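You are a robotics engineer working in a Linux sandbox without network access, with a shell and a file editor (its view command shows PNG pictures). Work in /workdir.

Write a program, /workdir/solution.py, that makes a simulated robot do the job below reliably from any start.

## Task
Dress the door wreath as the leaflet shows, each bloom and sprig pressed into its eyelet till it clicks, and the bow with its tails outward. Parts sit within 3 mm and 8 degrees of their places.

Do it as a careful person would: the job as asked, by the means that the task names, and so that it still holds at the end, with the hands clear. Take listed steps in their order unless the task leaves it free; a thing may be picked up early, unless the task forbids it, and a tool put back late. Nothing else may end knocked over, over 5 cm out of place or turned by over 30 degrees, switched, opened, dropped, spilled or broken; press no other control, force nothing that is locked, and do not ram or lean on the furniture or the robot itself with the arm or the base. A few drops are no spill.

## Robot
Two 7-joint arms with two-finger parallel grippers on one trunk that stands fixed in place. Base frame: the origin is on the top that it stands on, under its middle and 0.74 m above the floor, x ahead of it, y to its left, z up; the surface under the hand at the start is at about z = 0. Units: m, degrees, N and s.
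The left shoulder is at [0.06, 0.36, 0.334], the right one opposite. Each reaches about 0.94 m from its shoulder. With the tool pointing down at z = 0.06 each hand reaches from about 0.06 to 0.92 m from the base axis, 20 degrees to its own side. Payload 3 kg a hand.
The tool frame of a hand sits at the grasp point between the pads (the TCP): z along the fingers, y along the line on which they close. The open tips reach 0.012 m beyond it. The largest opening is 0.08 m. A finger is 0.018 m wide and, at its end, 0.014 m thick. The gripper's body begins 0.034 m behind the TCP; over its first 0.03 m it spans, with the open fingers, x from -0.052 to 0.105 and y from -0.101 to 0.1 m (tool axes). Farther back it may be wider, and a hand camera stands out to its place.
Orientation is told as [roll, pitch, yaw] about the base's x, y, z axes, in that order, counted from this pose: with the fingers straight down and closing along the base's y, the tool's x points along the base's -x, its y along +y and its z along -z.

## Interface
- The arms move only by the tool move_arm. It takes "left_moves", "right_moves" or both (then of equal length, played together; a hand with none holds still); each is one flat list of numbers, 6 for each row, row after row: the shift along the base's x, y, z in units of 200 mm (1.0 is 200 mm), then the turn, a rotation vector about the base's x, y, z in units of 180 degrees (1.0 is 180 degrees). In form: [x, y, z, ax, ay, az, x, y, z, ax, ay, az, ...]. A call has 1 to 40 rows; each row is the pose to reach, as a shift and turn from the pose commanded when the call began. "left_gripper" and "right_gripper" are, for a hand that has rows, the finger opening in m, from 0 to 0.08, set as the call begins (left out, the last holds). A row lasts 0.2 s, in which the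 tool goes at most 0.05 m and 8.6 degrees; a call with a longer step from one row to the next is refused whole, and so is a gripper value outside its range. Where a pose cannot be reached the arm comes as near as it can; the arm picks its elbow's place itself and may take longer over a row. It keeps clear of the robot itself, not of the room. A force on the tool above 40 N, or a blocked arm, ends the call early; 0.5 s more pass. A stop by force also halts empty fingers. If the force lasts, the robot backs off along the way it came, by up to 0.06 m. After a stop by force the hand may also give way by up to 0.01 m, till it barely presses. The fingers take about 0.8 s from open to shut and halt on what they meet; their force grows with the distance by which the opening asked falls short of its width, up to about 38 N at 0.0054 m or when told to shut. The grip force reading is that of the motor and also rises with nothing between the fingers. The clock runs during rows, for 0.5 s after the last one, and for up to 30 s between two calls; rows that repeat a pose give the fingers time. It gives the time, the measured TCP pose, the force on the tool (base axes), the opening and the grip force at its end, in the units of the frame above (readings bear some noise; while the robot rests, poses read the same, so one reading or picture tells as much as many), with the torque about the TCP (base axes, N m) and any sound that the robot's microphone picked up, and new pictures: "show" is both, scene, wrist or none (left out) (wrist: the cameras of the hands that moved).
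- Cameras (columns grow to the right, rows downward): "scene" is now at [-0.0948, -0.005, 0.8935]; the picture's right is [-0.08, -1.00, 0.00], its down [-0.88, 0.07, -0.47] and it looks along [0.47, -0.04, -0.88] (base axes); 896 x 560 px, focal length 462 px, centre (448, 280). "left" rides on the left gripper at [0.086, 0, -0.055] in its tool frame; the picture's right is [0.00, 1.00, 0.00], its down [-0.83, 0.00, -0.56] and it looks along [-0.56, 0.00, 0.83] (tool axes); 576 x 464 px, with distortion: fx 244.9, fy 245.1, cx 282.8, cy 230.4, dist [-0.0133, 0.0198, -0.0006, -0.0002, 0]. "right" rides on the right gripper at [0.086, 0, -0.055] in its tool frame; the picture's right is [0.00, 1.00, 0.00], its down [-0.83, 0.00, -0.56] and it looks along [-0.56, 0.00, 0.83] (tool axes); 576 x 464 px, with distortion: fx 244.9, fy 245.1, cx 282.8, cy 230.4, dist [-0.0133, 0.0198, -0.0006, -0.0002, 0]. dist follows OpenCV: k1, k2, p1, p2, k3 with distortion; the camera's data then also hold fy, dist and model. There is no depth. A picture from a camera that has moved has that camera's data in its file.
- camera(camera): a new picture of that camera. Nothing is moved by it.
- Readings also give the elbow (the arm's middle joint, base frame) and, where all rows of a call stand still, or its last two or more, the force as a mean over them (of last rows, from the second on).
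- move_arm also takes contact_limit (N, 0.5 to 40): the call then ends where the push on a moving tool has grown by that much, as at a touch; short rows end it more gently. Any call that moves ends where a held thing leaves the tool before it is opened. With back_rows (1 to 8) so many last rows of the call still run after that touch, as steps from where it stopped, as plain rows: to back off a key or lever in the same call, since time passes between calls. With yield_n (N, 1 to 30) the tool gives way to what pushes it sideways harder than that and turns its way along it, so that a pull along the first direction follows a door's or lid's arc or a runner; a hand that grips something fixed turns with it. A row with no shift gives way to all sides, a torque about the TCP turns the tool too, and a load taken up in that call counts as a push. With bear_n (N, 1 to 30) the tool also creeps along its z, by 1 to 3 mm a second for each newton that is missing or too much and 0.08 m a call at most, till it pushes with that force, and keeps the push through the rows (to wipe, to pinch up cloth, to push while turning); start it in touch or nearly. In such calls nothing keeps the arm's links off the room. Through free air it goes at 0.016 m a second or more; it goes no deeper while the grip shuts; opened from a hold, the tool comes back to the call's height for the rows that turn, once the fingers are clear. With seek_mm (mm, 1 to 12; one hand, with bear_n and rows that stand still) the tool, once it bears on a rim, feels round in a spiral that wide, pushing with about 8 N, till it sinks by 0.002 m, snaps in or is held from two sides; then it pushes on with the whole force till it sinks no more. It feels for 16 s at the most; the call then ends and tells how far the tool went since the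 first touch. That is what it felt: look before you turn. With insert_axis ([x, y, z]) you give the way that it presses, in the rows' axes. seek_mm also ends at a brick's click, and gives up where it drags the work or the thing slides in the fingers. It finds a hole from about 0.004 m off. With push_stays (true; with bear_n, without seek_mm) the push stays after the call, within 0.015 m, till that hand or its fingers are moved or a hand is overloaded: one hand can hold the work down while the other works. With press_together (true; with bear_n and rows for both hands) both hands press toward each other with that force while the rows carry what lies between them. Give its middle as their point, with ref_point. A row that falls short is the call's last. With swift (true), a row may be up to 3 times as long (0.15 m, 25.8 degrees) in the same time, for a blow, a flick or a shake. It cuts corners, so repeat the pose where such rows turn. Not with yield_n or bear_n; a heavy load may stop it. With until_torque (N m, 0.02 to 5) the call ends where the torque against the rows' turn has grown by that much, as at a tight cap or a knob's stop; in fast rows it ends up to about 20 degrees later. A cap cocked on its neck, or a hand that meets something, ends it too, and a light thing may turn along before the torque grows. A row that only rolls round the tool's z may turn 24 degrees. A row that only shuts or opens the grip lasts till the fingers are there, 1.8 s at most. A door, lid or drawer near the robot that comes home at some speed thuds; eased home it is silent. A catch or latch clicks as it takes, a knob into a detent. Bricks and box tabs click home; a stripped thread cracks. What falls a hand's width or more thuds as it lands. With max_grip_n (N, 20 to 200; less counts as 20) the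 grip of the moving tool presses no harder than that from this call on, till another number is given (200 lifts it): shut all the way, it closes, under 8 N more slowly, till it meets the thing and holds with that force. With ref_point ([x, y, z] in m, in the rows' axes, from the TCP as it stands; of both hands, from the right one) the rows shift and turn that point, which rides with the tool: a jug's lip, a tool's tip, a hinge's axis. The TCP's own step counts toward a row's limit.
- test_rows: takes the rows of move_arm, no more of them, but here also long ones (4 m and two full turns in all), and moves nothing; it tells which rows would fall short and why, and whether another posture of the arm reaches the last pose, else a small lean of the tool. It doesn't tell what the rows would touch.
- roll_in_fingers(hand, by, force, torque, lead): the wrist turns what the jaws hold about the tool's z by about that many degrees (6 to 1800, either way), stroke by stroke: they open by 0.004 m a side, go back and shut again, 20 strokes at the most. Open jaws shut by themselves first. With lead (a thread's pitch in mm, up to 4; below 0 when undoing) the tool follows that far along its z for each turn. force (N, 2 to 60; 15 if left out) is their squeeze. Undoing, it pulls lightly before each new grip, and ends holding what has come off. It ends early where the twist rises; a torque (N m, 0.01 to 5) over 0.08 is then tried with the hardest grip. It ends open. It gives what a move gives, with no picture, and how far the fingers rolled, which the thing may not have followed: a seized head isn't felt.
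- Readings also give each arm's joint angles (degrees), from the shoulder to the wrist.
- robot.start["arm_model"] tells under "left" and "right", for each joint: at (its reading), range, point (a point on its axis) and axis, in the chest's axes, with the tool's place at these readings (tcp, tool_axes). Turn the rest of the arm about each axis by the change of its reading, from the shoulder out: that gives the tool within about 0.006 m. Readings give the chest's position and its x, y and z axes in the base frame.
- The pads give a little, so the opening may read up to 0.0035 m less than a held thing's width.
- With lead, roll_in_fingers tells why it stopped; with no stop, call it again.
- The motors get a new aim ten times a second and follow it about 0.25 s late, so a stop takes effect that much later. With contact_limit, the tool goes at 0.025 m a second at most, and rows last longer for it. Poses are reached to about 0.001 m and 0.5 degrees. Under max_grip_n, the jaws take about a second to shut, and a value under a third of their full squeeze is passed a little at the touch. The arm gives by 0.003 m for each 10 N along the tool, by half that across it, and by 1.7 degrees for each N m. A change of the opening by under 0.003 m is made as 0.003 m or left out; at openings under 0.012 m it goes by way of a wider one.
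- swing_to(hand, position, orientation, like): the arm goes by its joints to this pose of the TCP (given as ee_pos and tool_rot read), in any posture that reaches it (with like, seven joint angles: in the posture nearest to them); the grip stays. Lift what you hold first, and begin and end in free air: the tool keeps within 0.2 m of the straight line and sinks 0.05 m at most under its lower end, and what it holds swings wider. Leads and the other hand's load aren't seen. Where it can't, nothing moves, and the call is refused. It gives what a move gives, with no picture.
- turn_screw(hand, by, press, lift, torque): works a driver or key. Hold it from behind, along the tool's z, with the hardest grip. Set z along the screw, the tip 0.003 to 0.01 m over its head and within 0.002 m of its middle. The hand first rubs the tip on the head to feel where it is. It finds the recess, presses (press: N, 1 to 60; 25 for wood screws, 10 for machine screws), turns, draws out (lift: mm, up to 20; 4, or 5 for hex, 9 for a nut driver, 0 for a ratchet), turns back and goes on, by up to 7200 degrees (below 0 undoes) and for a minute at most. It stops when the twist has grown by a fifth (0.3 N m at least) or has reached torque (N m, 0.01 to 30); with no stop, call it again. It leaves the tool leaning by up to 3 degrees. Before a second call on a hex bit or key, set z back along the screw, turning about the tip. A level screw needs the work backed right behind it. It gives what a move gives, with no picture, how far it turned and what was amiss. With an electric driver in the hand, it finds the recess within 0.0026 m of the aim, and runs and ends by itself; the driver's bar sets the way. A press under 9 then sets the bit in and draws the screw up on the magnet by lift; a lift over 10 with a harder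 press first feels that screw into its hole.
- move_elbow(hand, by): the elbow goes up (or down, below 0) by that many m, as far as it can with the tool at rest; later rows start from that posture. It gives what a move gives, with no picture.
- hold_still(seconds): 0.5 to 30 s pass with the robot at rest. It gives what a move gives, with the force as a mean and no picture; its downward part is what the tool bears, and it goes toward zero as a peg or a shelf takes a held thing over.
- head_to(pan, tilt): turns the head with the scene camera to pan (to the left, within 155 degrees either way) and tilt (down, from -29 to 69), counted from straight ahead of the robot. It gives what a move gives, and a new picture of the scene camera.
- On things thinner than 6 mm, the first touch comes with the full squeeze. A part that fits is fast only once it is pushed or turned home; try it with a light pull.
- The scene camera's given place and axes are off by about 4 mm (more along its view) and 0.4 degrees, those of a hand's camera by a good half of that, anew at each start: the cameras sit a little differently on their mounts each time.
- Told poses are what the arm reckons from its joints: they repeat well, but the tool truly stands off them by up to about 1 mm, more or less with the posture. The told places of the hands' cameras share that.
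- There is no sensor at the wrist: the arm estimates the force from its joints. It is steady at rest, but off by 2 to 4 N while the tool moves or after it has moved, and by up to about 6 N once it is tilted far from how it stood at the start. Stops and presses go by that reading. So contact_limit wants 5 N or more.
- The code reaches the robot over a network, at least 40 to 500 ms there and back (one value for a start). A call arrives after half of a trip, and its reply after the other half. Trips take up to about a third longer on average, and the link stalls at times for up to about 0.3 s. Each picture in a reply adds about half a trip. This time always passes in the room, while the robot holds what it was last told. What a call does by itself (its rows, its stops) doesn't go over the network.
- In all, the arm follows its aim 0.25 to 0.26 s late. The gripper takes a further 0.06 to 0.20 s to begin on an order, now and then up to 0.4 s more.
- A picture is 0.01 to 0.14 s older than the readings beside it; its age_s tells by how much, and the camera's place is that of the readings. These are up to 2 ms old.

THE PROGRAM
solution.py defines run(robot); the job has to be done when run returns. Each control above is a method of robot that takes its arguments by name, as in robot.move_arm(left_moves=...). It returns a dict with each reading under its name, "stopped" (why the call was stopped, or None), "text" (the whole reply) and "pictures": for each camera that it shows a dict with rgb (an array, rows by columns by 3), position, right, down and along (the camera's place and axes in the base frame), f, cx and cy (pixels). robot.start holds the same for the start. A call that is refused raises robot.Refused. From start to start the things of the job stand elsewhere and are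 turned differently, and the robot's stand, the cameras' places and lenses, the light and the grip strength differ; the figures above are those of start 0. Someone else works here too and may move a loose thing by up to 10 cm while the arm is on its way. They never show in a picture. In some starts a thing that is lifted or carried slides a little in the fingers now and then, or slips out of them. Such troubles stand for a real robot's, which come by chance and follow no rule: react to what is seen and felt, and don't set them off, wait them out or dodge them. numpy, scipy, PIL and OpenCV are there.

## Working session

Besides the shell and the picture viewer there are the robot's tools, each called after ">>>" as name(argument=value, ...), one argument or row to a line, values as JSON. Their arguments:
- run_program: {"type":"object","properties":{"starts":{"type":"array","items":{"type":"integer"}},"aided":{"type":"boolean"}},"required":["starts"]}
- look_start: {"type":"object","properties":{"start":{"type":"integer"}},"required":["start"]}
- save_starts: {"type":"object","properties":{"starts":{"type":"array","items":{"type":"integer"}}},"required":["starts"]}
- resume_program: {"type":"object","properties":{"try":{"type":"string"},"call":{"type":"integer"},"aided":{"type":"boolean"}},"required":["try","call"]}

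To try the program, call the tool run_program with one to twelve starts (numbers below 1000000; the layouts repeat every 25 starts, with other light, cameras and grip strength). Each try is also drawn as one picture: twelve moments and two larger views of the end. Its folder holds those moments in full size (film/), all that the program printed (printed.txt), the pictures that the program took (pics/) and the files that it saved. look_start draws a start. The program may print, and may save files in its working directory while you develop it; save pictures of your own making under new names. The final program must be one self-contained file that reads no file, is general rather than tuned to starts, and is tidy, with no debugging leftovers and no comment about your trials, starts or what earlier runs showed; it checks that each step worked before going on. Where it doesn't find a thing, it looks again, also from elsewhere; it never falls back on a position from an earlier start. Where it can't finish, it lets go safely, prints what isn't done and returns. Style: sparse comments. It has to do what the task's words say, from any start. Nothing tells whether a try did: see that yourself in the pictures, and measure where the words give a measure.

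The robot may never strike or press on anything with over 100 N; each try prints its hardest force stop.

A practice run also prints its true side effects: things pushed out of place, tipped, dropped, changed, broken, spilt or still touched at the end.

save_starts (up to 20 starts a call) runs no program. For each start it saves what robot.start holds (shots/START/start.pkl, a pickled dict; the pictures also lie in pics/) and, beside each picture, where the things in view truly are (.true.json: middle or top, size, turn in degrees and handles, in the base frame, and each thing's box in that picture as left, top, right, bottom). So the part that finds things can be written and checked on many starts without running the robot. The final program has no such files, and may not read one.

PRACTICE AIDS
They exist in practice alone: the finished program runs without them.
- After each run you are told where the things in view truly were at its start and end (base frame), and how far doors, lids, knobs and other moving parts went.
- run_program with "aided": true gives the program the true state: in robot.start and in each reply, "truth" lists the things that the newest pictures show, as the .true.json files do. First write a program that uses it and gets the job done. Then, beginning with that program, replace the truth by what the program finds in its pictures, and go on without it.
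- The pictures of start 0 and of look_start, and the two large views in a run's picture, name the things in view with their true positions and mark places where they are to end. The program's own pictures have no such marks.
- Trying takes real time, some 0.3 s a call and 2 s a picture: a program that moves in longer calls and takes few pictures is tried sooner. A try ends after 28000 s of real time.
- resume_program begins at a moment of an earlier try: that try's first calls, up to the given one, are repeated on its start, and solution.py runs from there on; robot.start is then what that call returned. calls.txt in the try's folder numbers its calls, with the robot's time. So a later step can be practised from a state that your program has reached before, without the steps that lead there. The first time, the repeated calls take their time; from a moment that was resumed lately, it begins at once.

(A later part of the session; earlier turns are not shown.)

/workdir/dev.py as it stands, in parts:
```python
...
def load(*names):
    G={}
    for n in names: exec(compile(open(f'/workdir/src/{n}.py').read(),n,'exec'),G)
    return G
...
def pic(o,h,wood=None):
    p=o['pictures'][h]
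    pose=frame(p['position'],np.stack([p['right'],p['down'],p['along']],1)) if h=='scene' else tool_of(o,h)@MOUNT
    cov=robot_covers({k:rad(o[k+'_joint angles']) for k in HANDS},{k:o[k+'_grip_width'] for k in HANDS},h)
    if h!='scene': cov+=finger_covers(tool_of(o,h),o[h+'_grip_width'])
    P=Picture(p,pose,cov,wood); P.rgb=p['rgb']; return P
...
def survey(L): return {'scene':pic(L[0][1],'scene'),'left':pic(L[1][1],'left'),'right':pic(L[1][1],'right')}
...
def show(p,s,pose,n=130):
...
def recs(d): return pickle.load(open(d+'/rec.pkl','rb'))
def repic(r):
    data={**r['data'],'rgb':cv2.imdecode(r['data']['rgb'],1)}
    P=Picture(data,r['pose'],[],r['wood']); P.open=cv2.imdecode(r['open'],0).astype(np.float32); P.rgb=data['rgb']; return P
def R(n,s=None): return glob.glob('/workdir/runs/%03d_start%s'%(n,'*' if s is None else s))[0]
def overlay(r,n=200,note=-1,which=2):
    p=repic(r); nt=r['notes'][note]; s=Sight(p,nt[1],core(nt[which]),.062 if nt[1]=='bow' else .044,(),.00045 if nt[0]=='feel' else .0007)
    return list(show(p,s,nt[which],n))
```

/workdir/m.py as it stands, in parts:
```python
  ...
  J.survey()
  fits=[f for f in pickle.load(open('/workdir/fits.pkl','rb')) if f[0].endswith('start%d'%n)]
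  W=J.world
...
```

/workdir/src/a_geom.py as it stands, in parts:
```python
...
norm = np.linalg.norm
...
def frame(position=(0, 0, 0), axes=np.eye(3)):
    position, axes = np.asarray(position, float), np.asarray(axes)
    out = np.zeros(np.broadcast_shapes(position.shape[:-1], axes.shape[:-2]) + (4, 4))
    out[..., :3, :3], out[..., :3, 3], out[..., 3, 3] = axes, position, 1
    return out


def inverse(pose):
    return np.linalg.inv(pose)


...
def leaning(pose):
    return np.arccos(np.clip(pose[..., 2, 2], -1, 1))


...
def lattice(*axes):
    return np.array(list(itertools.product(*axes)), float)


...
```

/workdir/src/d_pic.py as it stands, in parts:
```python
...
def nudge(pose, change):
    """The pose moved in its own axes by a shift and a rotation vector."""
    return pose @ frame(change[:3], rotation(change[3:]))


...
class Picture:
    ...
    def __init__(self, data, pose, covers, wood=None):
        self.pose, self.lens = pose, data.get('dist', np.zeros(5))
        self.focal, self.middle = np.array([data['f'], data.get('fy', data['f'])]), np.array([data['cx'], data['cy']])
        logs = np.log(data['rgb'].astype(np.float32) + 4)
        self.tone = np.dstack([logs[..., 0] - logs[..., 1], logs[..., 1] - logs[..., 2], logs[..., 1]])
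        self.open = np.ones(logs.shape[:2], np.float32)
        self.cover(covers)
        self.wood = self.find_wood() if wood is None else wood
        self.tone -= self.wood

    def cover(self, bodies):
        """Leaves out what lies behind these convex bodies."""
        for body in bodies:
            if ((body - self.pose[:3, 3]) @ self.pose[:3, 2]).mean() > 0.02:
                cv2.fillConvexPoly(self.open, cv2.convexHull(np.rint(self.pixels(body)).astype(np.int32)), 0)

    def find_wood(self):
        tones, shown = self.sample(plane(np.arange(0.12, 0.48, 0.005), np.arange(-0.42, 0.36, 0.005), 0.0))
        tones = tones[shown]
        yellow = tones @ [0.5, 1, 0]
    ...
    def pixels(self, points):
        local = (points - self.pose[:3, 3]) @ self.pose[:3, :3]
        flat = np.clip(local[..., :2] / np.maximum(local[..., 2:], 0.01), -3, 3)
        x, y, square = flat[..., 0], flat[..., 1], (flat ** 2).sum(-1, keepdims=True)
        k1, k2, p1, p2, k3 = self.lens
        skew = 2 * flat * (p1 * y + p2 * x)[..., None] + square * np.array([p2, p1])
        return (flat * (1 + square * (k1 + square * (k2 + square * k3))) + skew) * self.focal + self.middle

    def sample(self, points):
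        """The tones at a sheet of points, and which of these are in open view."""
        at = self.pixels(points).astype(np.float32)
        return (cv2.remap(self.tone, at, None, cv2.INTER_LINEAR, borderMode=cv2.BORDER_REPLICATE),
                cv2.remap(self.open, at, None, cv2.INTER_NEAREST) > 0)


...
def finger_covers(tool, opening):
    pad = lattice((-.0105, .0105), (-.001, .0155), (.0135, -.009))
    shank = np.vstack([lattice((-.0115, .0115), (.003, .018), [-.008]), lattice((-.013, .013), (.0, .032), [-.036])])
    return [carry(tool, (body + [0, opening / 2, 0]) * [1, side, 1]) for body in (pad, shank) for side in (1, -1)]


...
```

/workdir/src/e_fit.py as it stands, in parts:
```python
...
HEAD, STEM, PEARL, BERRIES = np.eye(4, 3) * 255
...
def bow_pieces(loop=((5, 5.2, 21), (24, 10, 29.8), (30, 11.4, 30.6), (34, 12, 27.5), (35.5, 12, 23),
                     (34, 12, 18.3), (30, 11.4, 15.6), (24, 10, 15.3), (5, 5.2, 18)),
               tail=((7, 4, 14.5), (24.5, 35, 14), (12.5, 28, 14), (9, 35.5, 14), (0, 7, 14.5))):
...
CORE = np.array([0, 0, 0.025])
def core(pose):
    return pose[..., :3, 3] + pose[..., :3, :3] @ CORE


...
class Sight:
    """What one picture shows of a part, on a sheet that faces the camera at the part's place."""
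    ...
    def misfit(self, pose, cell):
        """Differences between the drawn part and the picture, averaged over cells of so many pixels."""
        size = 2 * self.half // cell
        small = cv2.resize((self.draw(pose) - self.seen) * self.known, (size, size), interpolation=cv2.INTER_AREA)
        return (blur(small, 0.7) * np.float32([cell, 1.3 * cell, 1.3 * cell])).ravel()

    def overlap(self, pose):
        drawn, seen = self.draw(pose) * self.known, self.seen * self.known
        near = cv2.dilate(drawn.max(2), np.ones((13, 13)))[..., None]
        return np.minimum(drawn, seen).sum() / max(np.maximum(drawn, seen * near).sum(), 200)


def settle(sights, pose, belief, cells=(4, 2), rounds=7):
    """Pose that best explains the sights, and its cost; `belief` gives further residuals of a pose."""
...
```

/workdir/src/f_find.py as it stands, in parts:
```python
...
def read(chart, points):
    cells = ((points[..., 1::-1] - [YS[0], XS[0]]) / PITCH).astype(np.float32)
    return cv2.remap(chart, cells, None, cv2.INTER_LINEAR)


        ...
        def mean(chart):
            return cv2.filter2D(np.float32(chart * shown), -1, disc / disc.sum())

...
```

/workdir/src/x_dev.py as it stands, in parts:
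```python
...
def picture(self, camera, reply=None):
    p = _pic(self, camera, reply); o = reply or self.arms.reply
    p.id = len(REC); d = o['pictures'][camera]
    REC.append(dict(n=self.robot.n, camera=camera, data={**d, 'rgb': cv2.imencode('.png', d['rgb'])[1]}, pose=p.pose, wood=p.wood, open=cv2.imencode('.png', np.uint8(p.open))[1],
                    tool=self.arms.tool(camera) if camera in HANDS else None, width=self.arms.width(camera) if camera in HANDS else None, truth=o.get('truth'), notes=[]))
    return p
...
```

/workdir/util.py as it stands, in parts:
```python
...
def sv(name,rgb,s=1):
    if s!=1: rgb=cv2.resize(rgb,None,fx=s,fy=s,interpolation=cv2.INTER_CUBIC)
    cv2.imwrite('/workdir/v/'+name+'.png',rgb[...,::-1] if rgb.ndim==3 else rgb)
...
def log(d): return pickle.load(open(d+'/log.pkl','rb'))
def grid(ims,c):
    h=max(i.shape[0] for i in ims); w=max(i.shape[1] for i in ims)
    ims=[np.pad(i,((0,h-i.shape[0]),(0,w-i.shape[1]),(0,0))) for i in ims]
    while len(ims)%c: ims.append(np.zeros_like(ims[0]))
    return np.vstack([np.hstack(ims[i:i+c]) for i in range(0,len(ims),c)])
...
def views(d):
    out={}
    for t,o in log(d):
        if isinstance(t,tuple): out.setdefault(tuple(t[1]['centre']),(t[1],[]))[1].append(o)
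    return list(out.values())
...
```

View /workdir/v/a.png

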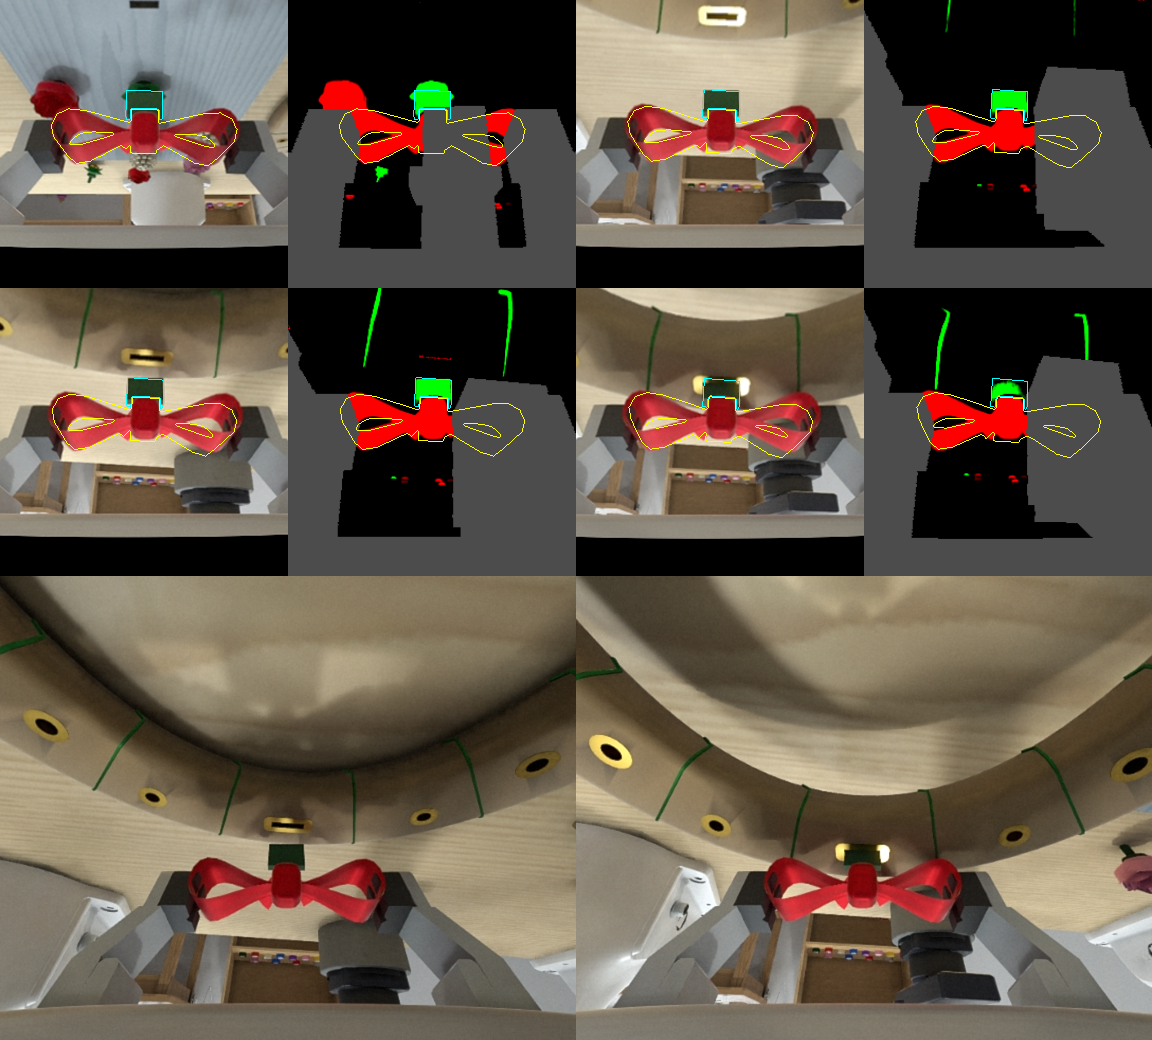

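```bash
cd /workdir && python - <<'EOF'
s=open('src/d_pic.py').read()
s=s.replace("self.open = np.ones(logs.shape[:2], np.float32)","self.range = np.full(logs.shape[:2], 9, np.float32)")
s=s.replace('''        for body in bodies:
            if ((body - self.pose[:3, 3]) @ self.pose[:3, 2]).mean() > 0.02:
                cv2.fillConvexPoly(self.open, cv2.convexHull(np.rint(self.pixels(body)).astype(np.int32)), 0)
''','''        for body in bodies:
            if ((body - self.pose[:3, 3]) @ self.pose[:3, 2]).mean() > 0.02:
                layer = np.full_like(self.range, 9)
                near = norm(body - self.pose[:3, 3], axis=1).min() - 0.02
                cv2.fillConvexPoly(layer, cv2.convexHull(np.rint(self.pixels(body)).astype(np.int32)), near)
                np.minimum(self.range, layer, out=self.range)
''')
s=s.replace("cv2.remap(self.open, at, None, cv2.INTER_NEAREST) > 0)","cv2.remap(self.range, at, None, cv2.INTER_NEAREST) > norm(points - self.pose[:3, 3], axis=-1))")
open('src/d_pic.py','w').write(s)
s=open('src/x_dev.py').read()
s=s.replace("open=cv2.imencode('.png', np.uint8(p.open))[1]","range=cv2.imencode('.png', np.uint16(np.maximum(p.range, 0) * 1000))[1]")
open('src/x_dev.py','w').write(s)
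s=open('dev.py').read()
s=s.replace("P.open=cv2.imdecode(r['open'],0).astype(np.float32); P.rgb=data['rgb']; return P","""P.rgb=data['rgb']
    if 'range' in r: P.range=cv2.imdecode(r['range'],-1).astype(np.float32)/1000
    elif r['tool'] is not None: P.cover(finger_covers(r['tool'],r['width']))
    return P""")
open('dev.py','w').write(s)
EOF
cat > shape.py <<'EOF'
from dev import *
def setshape(s,pieces):
    s.pieces=[(p,q/1000) for p,q in pieces]; s.points=np.vstack([q for _,q in s.pieces]); s.cuts=np.cumsum([len(q) for _,q in s.pieces])[:-1]; s.middles=np.array([q.mean(0) for _,q in s.pieces])
def fit_shape(make,x0,groups,rounds=5,stiff=3.,cell=2):
    """groups: [sights, pose, belief]; joint Gauss-Newton over shape and poses (Schur)"""
    x=np.array(x0,float); piv=frame(CORE)
    def res(g,pose,pieces):
        for s in g[0]: setshape(s,pieces)
        return np.concatenate([s.misfit(pose,cell) for s in g[0]]+[np.float32(g[2](pose))])
    for it in range(rounds):
        H=np.eye(len(x))*stiff**2; b=stiff**2*(x-x0); tot=0; P=make(x); st=.4
        PP=[(make(x+st*e),make(x-st*e)) for e in np.eye(len(x))]
        for g in groups:
            for s in g[0]: setshape(s,P)
            g[1],_=settle(g[0],g[1],g[2],[cell]); r=res(g,g[1],P); tot+=r@r
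            mv=lambda c:nudge(g[1]@piv,c*[1,1,1,40,40,40]*.00035)@inverse(piv)
            Jp=np.array([res(g,mv(e),P)-res(g,mv(-e),P) for e in np.eye(6)])/2
            Jx=np.array([res(g,g[1],a)-res(g,g[1],c) for a,c in PP])/(2*st)
            K=np.linalg.inv(Jp@Jp.T+np.eye(6)*.5); C=Jx@Jp.T
            H+=Jx@Jx.T-C@K@C.T; b+=Jx@r-C@K@(Jp@r)
        x-=np.linalg.solve(H,b); print(it,round(tot),flush=True)
    for g in groups:
        for s in g[0]: setshape(s,make(x))
    return x
EOF
cat > t.py <<'EOF'
from shape import *
C=recs(R(20)); free=lambda p:[0.]
def S(i,pose,pitch=.0007): return Sight(repic(C[i]),'bow',core(pose),.05,(),pitch)
p0=C[13]['notes'][-1][2]; p1=C[24]['notes'][-1][2]
groups=[[[S(i,p0) for i in (10,11,12,13)],p0,lambda p:np.r_[3000*p[:2,2],3e4*(p[2,3]-.006)]],[[S(i,p1) for i in (21,22,23,24)],p1,free]]
P=[[repic(C[i]) for i in (10,11,12,13)],[repic(C[i]) for i in (21,22,23,24)]]
for i,j in ((16,14),(26,25)):
    g=inverse(C[j]['tool'])@C[j]['notes'][-1][3]; p=C[i]['tool']@g; ray=core(p)-C[i]['pose'][:3,3]; ray/=norm(ray)
    groups.append([[S(i,p,.00045)],p,lambda q,p=p,ray=ray:[3e4*(core(q)-core(p))@ray]]); P.append([repic(C[i])])
for d,t,k,pose in pickle.load(open('fits.pkl','rb')):
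    if k=='bow' and d[-2:] in('11','t5'):
        W=survey(log(d)); os_=[v for tt,v in views(d) if tt['centre']==t['centre']][0]
        P.append([pic(o,list(o['pictures'])[0],W[list(o['pictures'])[0]].wood) for o in os_])
        groups.append([[Sight(p,'bow',core(pose),.05) for p in P[-1]],pose,free])
def make(x):
    loop=x[:27].reshape(9,3); tail=x[27:42].reshape(5,3); k=x[42:]
    pcs=bow_pieces(loop,tail); pcs[0]=(STEM,lattice((-k[0],k[0]),(-k[1],k[1]),(0,k[2]))); pcs[1]=(HEAD,lattice((-k[3],k[3]),(-k[4],k[4]),(k[5],k[6]))); return pcs
x0=np.r_[np.ravel(bow_pieces.__defaults__[0]),np.ravel(bow_pieces.__defaults__[1]),7.6,1.8,12,5.5,7,12.5,26.5]
x=fit_shape(make,x0,groups,7,4.); print(np.round(x[:27].reshape(9,3),1).tolist(),np.round(x[27:42].reshape(5,3),1).tolist(),np.round(x[42:],1))
ims=[]
for g,ps in zip(groups,P):
    print(np.round([s.overlap(g[1]) for s in g[0]],2),g[1][:3,3],np.degrees(leaning(g[1])))
    for s,p in list(zip(g[0],ps))[:2]: ims.append(show(p,s,g[1],260)[0])
sv('a',grid(ims,5))
EOF
python t.py
```

```text
0 6456
1 4423
2 3986
3 4194
4 3921
5 3897
6 4197
[[5.4, 5.0, 20.3], [24.7, 9.2, 28.9], [30.1, 10.7, 30.2], [33.8, 11.5, 27.5], [34.9, 11.7, 22.9], [34.4, 11.5, 18.1], [30.7, 10.8, 13.9], [24.3, 9.3, 15.3], [6.1, 4.3, 20.5]] [[6.8, 4.1, 14.6], [24.3, 34.3, 13.0], [13.1, 27.8, 14.0], [9.5, 35.2, 13.6], [-0.5, 7.2, 13.9]] [ 7.1  0.4 11.7  5.2  6.  12.8 25.9]
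[0.91 0.93 0.93 0.91] [0.4789 0.3999 0.006 ] 0.0006845172471459663
[0.94 0.94 0.94 0.93] [0.3114 0.6465 0.0008] 20.413896162489984
[0.91] [0.2275 0.1173 0.0326] 1.842609173236705
[0.9] [0.2272 0.117  0.0658] 0.716264178128547
[0.88 0.9  0.82] [0.4274 0.0605 0.01  ] 0.4999629985039363
[0.53 0.86 0.83] [0.4681 0.0997 0.0112] 90.70241871306472
```

View /workdir/v/a.png

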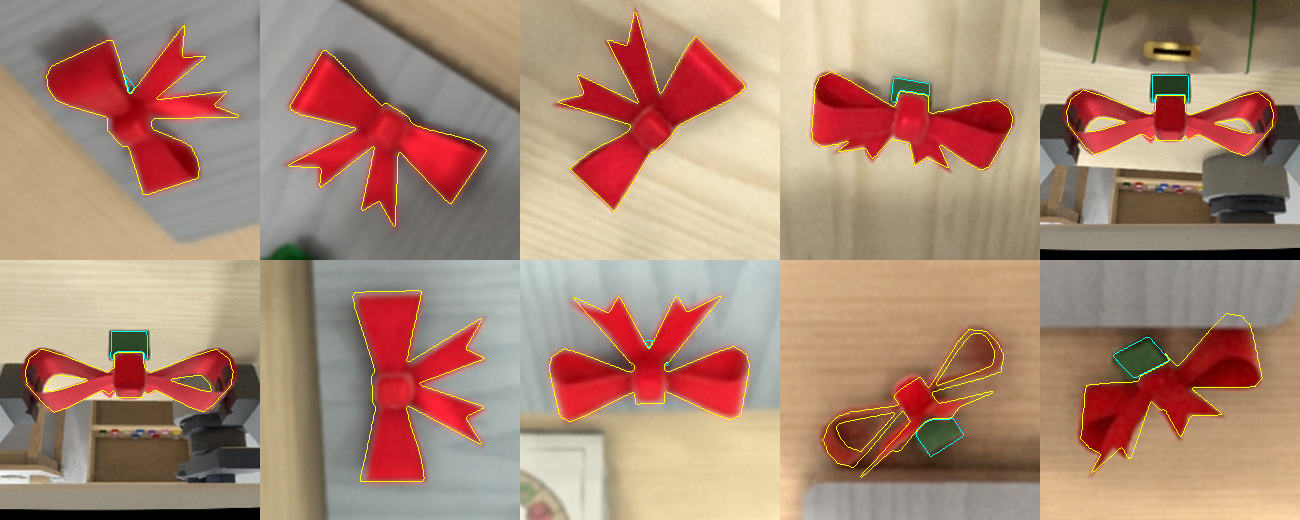

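```bash
cd /workdir && ls && wc -l src/*.py && cat src/a_geom.py src/b_space.py src/c_arms.py
```

```text
body.py
build.py
cal0.npy
cal1.py
dev.py
fits.pkl
kin.py
lib0.py
loose.py
m.py
mock.py
pics
probe_res.pkl
runs
shape.py
shots
solution.py
src
start0
surv.pkl
t.py
util.py
v
  142 src/a_geom.py
  183 src/b_space.py
   84 src/c_arms.py
  111 src/d_pic.py
  146 src/e_fit.py
  189 src/f_find.py
   86 src/g_world.py
  461 src/h_job.py
   78 src/x_dev.py
   47 src/x_exp.py
   34 src/x_log.py
   23 src/x_probe.py
 1584 total
"""Dresses the door wreath: bow, sprigs, red roses, pompoms and pink roses, in the leaflet's order."""
import itertools
from collections import namedtuple

import cv2
import numpy as np
from scipy.optimize import least_squares, minimize
from scipy.spatial.transform import Rotation

HANDS = ('left', 'right')
OTHER = {'left': 'right', 'right': 'left'}
X, Y, Z = np.eye(3)
DOWN = np.diag([-1.0, 1.0, -1.0])
norm = np.linalg.norm
rad = np.radians


class Setback(Exception):
    """A step did not work out."""


def spin(axis, angle):
    angle = np.asarray(angle, float)
    out = np.zeros(angle.shape + (3, 3))
    i, j = (axis + 1) % 3, (axis + 2) % 3
    out[..., axis, axis] = 1
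    out[..., i, i] = out[..., j, j] = np.cos(angle)
    out[..., j, i] = np.sin(angle)
    out[..., i, j] = -out[..., j, i]
    return out


def rotation(vector):
    return Rotation.from_rotvec(vector).as_matrix()


def rotvec(matrix):
    return Rotation.from_matrix(matrix).as_rotvec()


def frame(position=(0, 0, 0), axes=np.eye(3)):
    position, axes = np.asarray(position, float), np.asarray(axes)
    out = np.zeros(np.broadcast_shapes(position.shape[:-1], axes.shape[:-2]) + (4, 4))
    out[..., :3, :3], out[..., :3, 3], out[..., 3, 3] = axes, position, 1
    return out


def inverse(pose):
    return np.linalg.inv(pose)


def carry(pose, points):
    return np.asarray(points) @ np.swapaxes(pose[..., :3, :3], -1, -2) + pose[..., None, :3, 3]


def shifted(pose, by):
    out = np.array(pose)
    out[..., :3, 3] += by
    return out


def blend(a, b, share):
    turn = rotation(share * rotvec(b[:3, :3] @ a[:3, :3].T))
    return frame(a[:3, 3] + share * (b[:3, 3] - a[:3, 3]), turn @ a[:3, :3])


def apart(a, b):
    return norm(a[:3, 3] - b[:3, 3]), norm(rotvec(b[:3, :3] @ a[:3, :3].T))


def leaning(pose):
    return np.arccos(np.clip(pose[..., 2, 2], -1, 1))


def heading(pose):
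    return np.arctan2(pose[..., 1, 0], pose[..., 0, 0])


def lattice(*axes):
    return np.array(list(itertools.product(*axes)), float)


# ---------------------------------------------------------------- arms

SHOULDER = {'left': np.array([0.06, 0.36, 0.334]), 'right': np.array([0.06, -0.36, 0.334])}
SENSE = {'left': np.array([-1, 1, -1, 1, -1, 1, -1]), 'right': np.ones(7)}
UPPER, FORE, WRIST = np.array([0.0825, 0, 0.316]), np.array([-0.0825, 0, 0.384]), np.array([-0.088, 0, 0.207])
LOW = rad([-164, -99, -164, 6, -164, -33, -209])
HIGH = rad([164, 99, 164, 174, 164, 179, 119])


def links(hand, joints):
    """Frames of the seven links; the last one is the tool's."""
    joints = np.asarray(joints) * SENSE[hand]
    axes, place, out = np.eye(3), SHOULDER[hand], []
    for i in range(7):
        axes = axes @ spin(1 if i % 2 else 2, joints[..., i])
        out.append(frame(place, axes))
        if i in (2, 3, 5):
            place = place + axes @ {2: UPPER, 3: FORE, 5: WRIST}[i]
    return out


def spare(joints):
    return np.minimum(joints - LOW, HIGH - joints)


def postures(hand, tool, last=rad(np.arange(-204, 116, 3.0))):
    """All joint sets within the limits that give this tool pose, for the given angles of the last joint."""
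    last = last * SENSE[hand][6]
    sixth = tool[:3, :3] @ spin(2, -last)
    span = tool[:3, 3] - sixth @ WRIST - SHOULDER[hand]
    a, b = norm(UPPER), norm(FORE)
    found = []
    with np.errstate(invalid='ignore'):
        q4 = np.arccos(((span ** 2).sum(1) - a * a - b * b) / (2 * a * b))
        q4 += np.arctan2(UPPER[0], UPPER[2]) - np.arctan2(FORE[0], FORE[2])
        span4, span6 = spin(1, -q4) @ UPPER + FORE, np.einsum('nji,nj->ni', sixth, span)
        fold = np.arccos(span4[:, 2] / np.hypot(span6[:, 0], span6[:, 2]))
        for side in (1, -1):
            q6 = side * fold - np.arctan2(span6[:, 0], span6[:, 2])
            span5 = np.einsum('nij,nj->ni', spin(1, q6), span6)
            q5 = np.arctan2(0, span4[:, 0]) - np.arctan2(span5[:, 1], span5[:, 0])
            m = sixth @ spin(1, -q6) @ spin(2, -q5) @ spin(1, -q4)
            for s in (1, -1):
                q = np.c_[np.arctan2(s * m[:, 1, 2], s * m[:, 0, 2]), s * np.arccos(np.clip(m[:, 2, 2], -1, 1)),
                          np.arctan2(s * m[:, 2, 1], -s * m[:, 2, 0]), q4, q5, q6]
                found.append(np.c_[(q + np.pi) % (2 * np.pi) - np.pi, last] * SENSE[hand])
        found = np.concatenate(found)
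        return found[spare(found).min(1) > rad(2)]


def follow(hand, joints, goal, steps=4):
    """Joint sets along a straight tool path, each nearest to the one before; None where it leaves the reach."""
    start, path = links(hand, joints)[6], [joints]
    for i in range(1, steps + 1):
        options = postures(hand, blend(start, goal, i / steps), path[-1][6] + rad(np.arange(-24, 24.1, 1.0)))
        change = norm(options - path[-1], axis=1)
        if not len(options) or change.min() > 0.45:
            return None
        path.append(options[(change + 0.003 / spare(options).min(1)).argmin()])


# ---------------------------------------------------------------- clearance and paths

# Balls (link, x, y, z, radius) that cover the right arm; the left one is its mirror image.
ARM = np.array([
    (0, 0, -.08, 0, .06), (0, 0, -.03, 0, .06), (0, 0, -.035, -.07, .058), (0, 0, 0, -.12, .06), (0, 0, 0, -.17, .06),
    (1, 0, .08, 0, .06), (1, 0, .03, 0, .06), (1, 0, .035, .07, .058), (1, 0, 0, .12, .06), (1, 0, 0, .17, .06),
    (2, 0, 0, .22, .06), (2, .035, .025, .275, .058), (2, .0825, .063, .316, .06), (2, .0825, .02, .316, .056),
    (3, 0, -.02, 0, .056), (3, 0, -.063, 0, .06), (3, -.045, -.025, .04, .058), (3, -.0825, 0, .095, .06),
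    (4, 0, 0, -.23, .06), (4, 0, .045, -.18, .045), (4, 0, .078, -.135, .035), (4, 0, .088, -.095, .033),
    (4, 0, .092, -.055, .036), (4, 0, .082, 0, .049), (4, 0, .035, 0, .052),
    (5, 0, -.005, 0, .05), (5, -.088, 0, -.035, .048), (5, -.088, 0, .015, .048), (5, -.045, 0, 0, .05),
    (6, 0, 0, -.135, .047)])
PALM = np.array([(0, y, -.07, .035) for y in (-.07, -.035, 0, .035, .07)] +
                [(.092, 0, -.06, .022), (.055, 0, -.085, .018), (-.035, 0, -.062, .025)])
ARM_LINK = ARM[:, 0].astype(int)
BALL_LINK = np.r_[ARM_LINK, [7] * len(PALM)]
BALL_RADIUS = np.r_[ARM[:, 4], PALM[:, 3]]
PALM_SPARE = np.array([.047, .038, .034, .038, .047, .033, .034, .039])
PALM_SKIN = np.vstack([
    lattice((-.02, 0, .02), np.linspace(-.1, .1, 13), [-.035], [.001]),
    lattice((-.03, .03), np.linspace(-.1, .1, 7), (-.058, -.1), [.002]),
    lattice([-.051], (-.017, 0, .017), (-.041, -.062, -.084), [.002]),
    lattice([-.036], (-.017, .017), [-.041], [.002]), PALM[:-1]])
FINGER_SKIN = np.vstack([
    lattice((-.009, 0, .009), (.001, .0135), (.0115, .002, -.008), [.0005]),
    lattice((-.01, .01), [.02], [-.02], [.001]), lattice((-.01, .01), [.026], [-.032], [.001])])

# A box, or with a bend a disc or ring of that mean radius; its edges are rounded by the pad.
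Solid = namedtuple('Solid', 'pose half pad bend', defaults=(0.0, None))


def distance(solid, points):
    local = np.abs((points - solid.pose[:3, 3]) @ solid.pose[:3, :3])
    if solid.bend is not None:
        local[..., 0] = np.abs(np.hypot(local[..., 0], local[..., 1]) - solid.bend)
        local[..., 1] = 0
    local -= solid.half
    return norm(np.maximum(local, 0), axis=-1) + np.minimum(local.max(-1), 0) - solid.pad


def clearance(solids, points, radii, most):
    """Smallest gap, up to `most`, between each set of balls and the solids."""
    sets = points.reshape((-1,) + points.shape[-2:])
    middles = (sets.min(1) + sets.max(1)) / 2
    reach = (norm(sets - middles[:, None], axis=-1) + radii).max(1)
    gap = np.full(len(sets), most)
    for solid in solids:
        near = distance(solid, middles) - reach < gap
        if near.any():
            gap[near] = np.minimum(gap[near], (distance(solid, sets[near]) - radii).min(1))
    return gap.reshape(points.shape[:-2])


def hand_skin(opening):
    finger = FINGER_SKIN + [0, opening / 2, 0, 0]
    return np.vstack([PALM_SKIN, finger, finger * [1, -1, 1, 1]])


def skin_gap(solids, tools, skin, most=0.03):
    return clearance(solids, carry(tools, skin[:, :3]), skin[:, 3], most)


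def arm_balls(hand, joints):
    frames = links(hand, joints)
    centres = ARM[:, 1:4] * [1, SENSE[hand][0], 1]
    return np.concatenate([carry(frames[i], centres[ARM_LINK == i]) for i in range(7)] +
                          [carry(frames[6], PALM[:, :3])], -2)


def base_solids(hand):
    foot = SHOULDER[hand] * [1, 1, 0]
    return [Solid(frame(foot + [-.06, 0, 0]), (.07, .074, .001), .02),
            Solid(frame(foot), (.045, 1, .125), .02, 0), Solid(frame(foot + [-.07, 0, 0]), (.06, .04, .1), .025)]


MAST = [Solid(frame(), (.048, 1, .085), .005, 0), Solid(frame((-.01, 0, .095)), (.08, .028, .011), .005),
        Solid(frame((-.075, 0, .5), spin(1, rad(-10.6))), (.016, .016, .41), .008),
        Solid(frame((-.12, 0, .93)), (.06, .06, .05), .03)]
ROBOT = [Solid(frame((-.06, 0, .45)), (.02, .012, .45), .01)] + base_solids('left') + base_solids('right')
OWN_MARGIN = 0.034


class Space:
    """What one arm has to keep clear of, with its hand at a given opening and load."""

    def __init__(self, hand, solids, other_joints, skin):
        self.hand, self.skin, self.solids = hand, skin, solids + MAST + ROBOT
        self.other = arm_balls(OTHER[hand], other_joints)

    def hand_gap(self, tools, most=0.03):
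        return skin_gap(self.solids, tools, self.skin, most)

    def base_gap(self, tools):
        """Spare room of the hand beyond what the robot keeps from its own body."""
        return np.minimum(clearance(ROBOT, carry(tools, PALM[:, :3]), PALM[:, 3] + PALM_SPARE, 0.05),
                          skin_gap(ROBOT, tools, self.skin[len(PALM_SKIN):][:2 * len(FINGER_SKIN)], 0.08) - 0.03)

    def tightness(self, tools, margin):
        """Cost of the hand's nearness to things; infinite where it comes within the margin."""
        base = self.base_gap(tools)
        gap = np.zeros(len(tools))
        if (base > 0).any():
            gap[base > 0] = self.hand_gap(tools[base > 0], 0.012)
        return np.where(gap > margin, 0.006 / (np.maximum(gap, 0) + 0.002) + 0.004 / (np.abs(base) + 0.003), np.inf)

    def body_gap(self, joints):
        """Spare room of the arm's links; below zero a posture is not used."""
        balls = arm_balls(self.hand, joints)
        outer, inner, moving = BALL_LINK >= 4, BALL_LINK <= 1, (BALL_LINK >= 2) & (BALL_LINK < 7)
        palm, forearm, lower = BALL_LINK == 7, BALL_LINK == 4, moving & (BALL_LINK >= 3)
        return np.min([
            self.base_gap(links(self.hand, joints)[6]),
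            clearance(self.solids, balls[:, moving], BALL_RADIUS[moving], 0.08) - 0.012,
            clearance(ROBOT, balls[:, lower], BALL_RADIUS[lower], 0.1) - OWN_MARGIN,
            self.between(balls[:, outer], BALL_RADIUS[outer], balls[:, inner], BALL_RADIUS[inner]) - OWN_MARGIN + 0.004,
            self.between(balls[:, ~inner], BALL_RADIUS[~inner], self.other[None], BALL_RADIUS) - OWN_MARGIN + 0.004,
            self.between(balls[:, palm], BALL_RADIUS[palm], balls[:, forearm], BALL_RADIUS[forearm])], 0)

    @staticmethod
    def between(a, a_radii, b, b_radii):
        square = (a * a).sum(-1)[:, :, None] + (b * b).sum(-1)[:, None] - 2 * a @ np.swapaxes(b, 1, 2)
        return (np.sqrt(np.maximum(square, 0)) - a_radii[:, None] - b_radii).min((1, 2))

    def ranked(self, tool, near=None):
        """Usable postures for a tool pose with their costs, the best first."""
        options = postures(self.hand, tool)
        if not len(options):
            return options, np.zeros(0)
        gap = self.body_gap(options)
        cost = (0.05 / (spare(options) + 0.02)).sum(1) + 0.008 / (np.maximum(gap, 0) + 0.005)
        cost += 0.25 * options[:, 2] ** 2 + 0.08 * options[:, 4] ** 2 + 0.03 / (np.abs(options[:, 1]) + 0.05)
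        if near is not None:
            cost += 0.05 * norm(options - near, axis=1)
        order = [i for i in cost.argsort() if gap[i] > 0]
        return options[order], cost[order]

    def route(self, start, goal, seed=0):
        """Chain of straight joint moves, from two random trees that grow toward each other."""
        ends = np.array([start, goal])
        body_need = np.minimum(self.body_gap(ends) - 0.002, 0.004) - 0.004
        hand_need = np.minimum(self.hand_gap(links(self.hand, ends)[6]) - 0.002, 0.012) - 0.012
        weights = np.array([.7, .7, .5, .55, .3, .3, .12])
        random = np.random.default_rng(seed)

        def advance(a, b):
            line = np.linspace(a, b, int(np.abs(b - a) @ weights / 0.018) + 3)
            ease = np.clip(1 - norm(line[:, None] - ends, axis=-1) / 0.35, 0, 1)
            free = ((self.body_gap(line) > 0.004 + (ease * body_need).min(1)) &
                    (self.hand_gap(links(self.hand, line)[6], 0.013) > 0.012 + (ease * hand_need).min(1)))
            return (b, True) if free.all() else (line[int(free.argmin() * 0.7)], False)

        def grow(tree, toward):
            branch = min(tree, key=lambda chain: norm((chain[-1] - toward) * weights))
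            reached, arrived = advance(branch[-1], toward)
            tree.append(branch + [reached])
            return arrived

        if seed == 0 and advance(start, goal)[1]:
            return [goal]
        trees = [[start]], [[goal]]
        for i in range(400):
            share = np.clip(random.uniform() + random.normal(0, 0.4, 7), 0, 1)
            noise = random.choice([0.1, 0.3, 0.7]) * (random.normal(size=7) - [0, .6, 0, .4, 0, 0, 0])
            grow(trees[i % 2], np.clip(start + share * (goal - start) + noise, LOW + 0.05, HIGH - 0.05))
            if grow(trees[1 - i % 2], trees[i % 2][-1][-1]):
                break
        else:
            raise Setback('no clear way for the %s arm' % self.hand)
        chain = trees[0][-1] + trees[1][-1][-2::-1]
        for _ in range(4):
            for i in range(len(chain) - 2, 0, -1):
                before, after = chain[i - 1], chain[i + 1]
                if len(chain) > 3 - (seed == 0) and advance(before, after)[1]:
                    del chain[i]
                    continue
                middle = np.clip(chain[i], np.minimum(before, after), np.maximum(before, after))
                for pull in (middle, (before + after) / 2) if seed == 0 else ():
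                    nearer = chain[i] + 0.4 * (pull - chain[i])
                    if advance(before, nearer)[1] and advance(nearer, after)[1]:
                        chain[i] = nearer
        return chain[1:]


# ---------------------------------------------------------------- moving

class Arms:
    """The robot's calls, with the commanded poses kept track of."""

    def __init__(self, robot):
        self.robot, self.reply = robot, robot.start
        self.aim = {hand: self.tool(hand) for hand in HANDS}

    def tool(self, hand):
        axes = Rotation.from_euler('xyz', self.reply[hand + '_tool_rot'], degrees=True).as_matrix() @ DOWN
        return frame(self.reply[hand + '_ee_pos'], axes)

    def joints(self, hand):
        return rad(self.reply[hand + '_joint angles'])

    def force(self, hand):
        return np.array(self.reply[hand + '_force'])

    def width(self, hand):
        return self.reply[hand + '_grip_width']

    def rows(self, hand, goals, step):
        poses = [self.aim[hand]]
        for goal in goals:
            start = poses[-1]
            length, angle = apart(start, goal)
            count = max(1, int(np.ceil(max(length / step, angle / rad(6)))))
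            poses += [blend(start, goal, i / count) for i in range(1, count + 1)]
        return poses[1:]

    def numbers(self, hand, poses):
        base = self.aim[hand]
        return [float(v) for pose in poses for v in
                np.r_[(pose[:3, 3] - base[:3, 3]) / 0.2, rotvec(pose[:3, :3] @ base[:3, :3].T) / np.pi]]

    def reaches(self, hand, *goals):
        reply = self.robot.test_rows(**{hand + '_moves': self.numbers(hand, self.rows(hand, goals, 0.02)[:40])})
        return 'fall short' not in reply['text']

    def go(self, hand, *goals, step=0.015, hold=0, opening=None, show='none', **options):
        """Straight tool moves; true unless the call was stopped."""
        poses = self.rows(hand, goals or [self.aim[hand]], step)
        poses += poses[-1:] * hold
        if opening is not None:
            options[hand + '_gripper'] = float(opening)
        while poses:
            batch, poses = poses[:40], poses[40:]
            self.reply = self.robot.move_arm(**{hand + '_moves': self.numbers(hand, batch)},
                                             show='none' if poses else show, **options)
            self.aim[hand] = batch[-1]
            if self.reply['stopped'] or 'bear_n' in options:
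                self.aim[hand] = self.tool(hand)
                return not self.reply['stopped']
        return True

    def swing(self, hand, goal):
        """One straight joint move, in halves where the tool would stray from its chord."""
        start = self.joints(hand)
        track = links(hand, np.linspace(start, goal, 9))[6][:, :3, 3]
        stray = norm(track - np.linspace(track[0], track[-1], 9), axis=1).max()
        if stray > 0.12 or track[:, 2].min() < track[[0, -1], 2].min() - 0.03:
            self.swing(hand, (start + goal) / 2)
            return self.swing(hand, goal)
        tool = links(hand, goal)[6]
        angles = Rotation.from_matrix(tool[:3, :3] @ DOWN).as_euler('xyz', degrees=True)
        self.reply = self.robot.swing_to(hand=hand, position=tool[:3, 3].tolist(), orientation=angles.tolist(),
                                         like=np.degrees(goal).tolist())
        self.aim[hand] = tool
        if self.reply['stopped']:
            self.aim[hand] = self.tool(hand)
            raise Setback('the %s arm was stopped on its way' % hand)

    def travel(self, space, goal):
        for seed in range(3):
            try:
                for joints in space.route(self.joints(space.hand), goal, seed):
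                    self.swing(space.hand, joints)
                return
            except self.robot.Refused:
                pass
        raise Setback('the %s arm refused its way' % space.hand)
```

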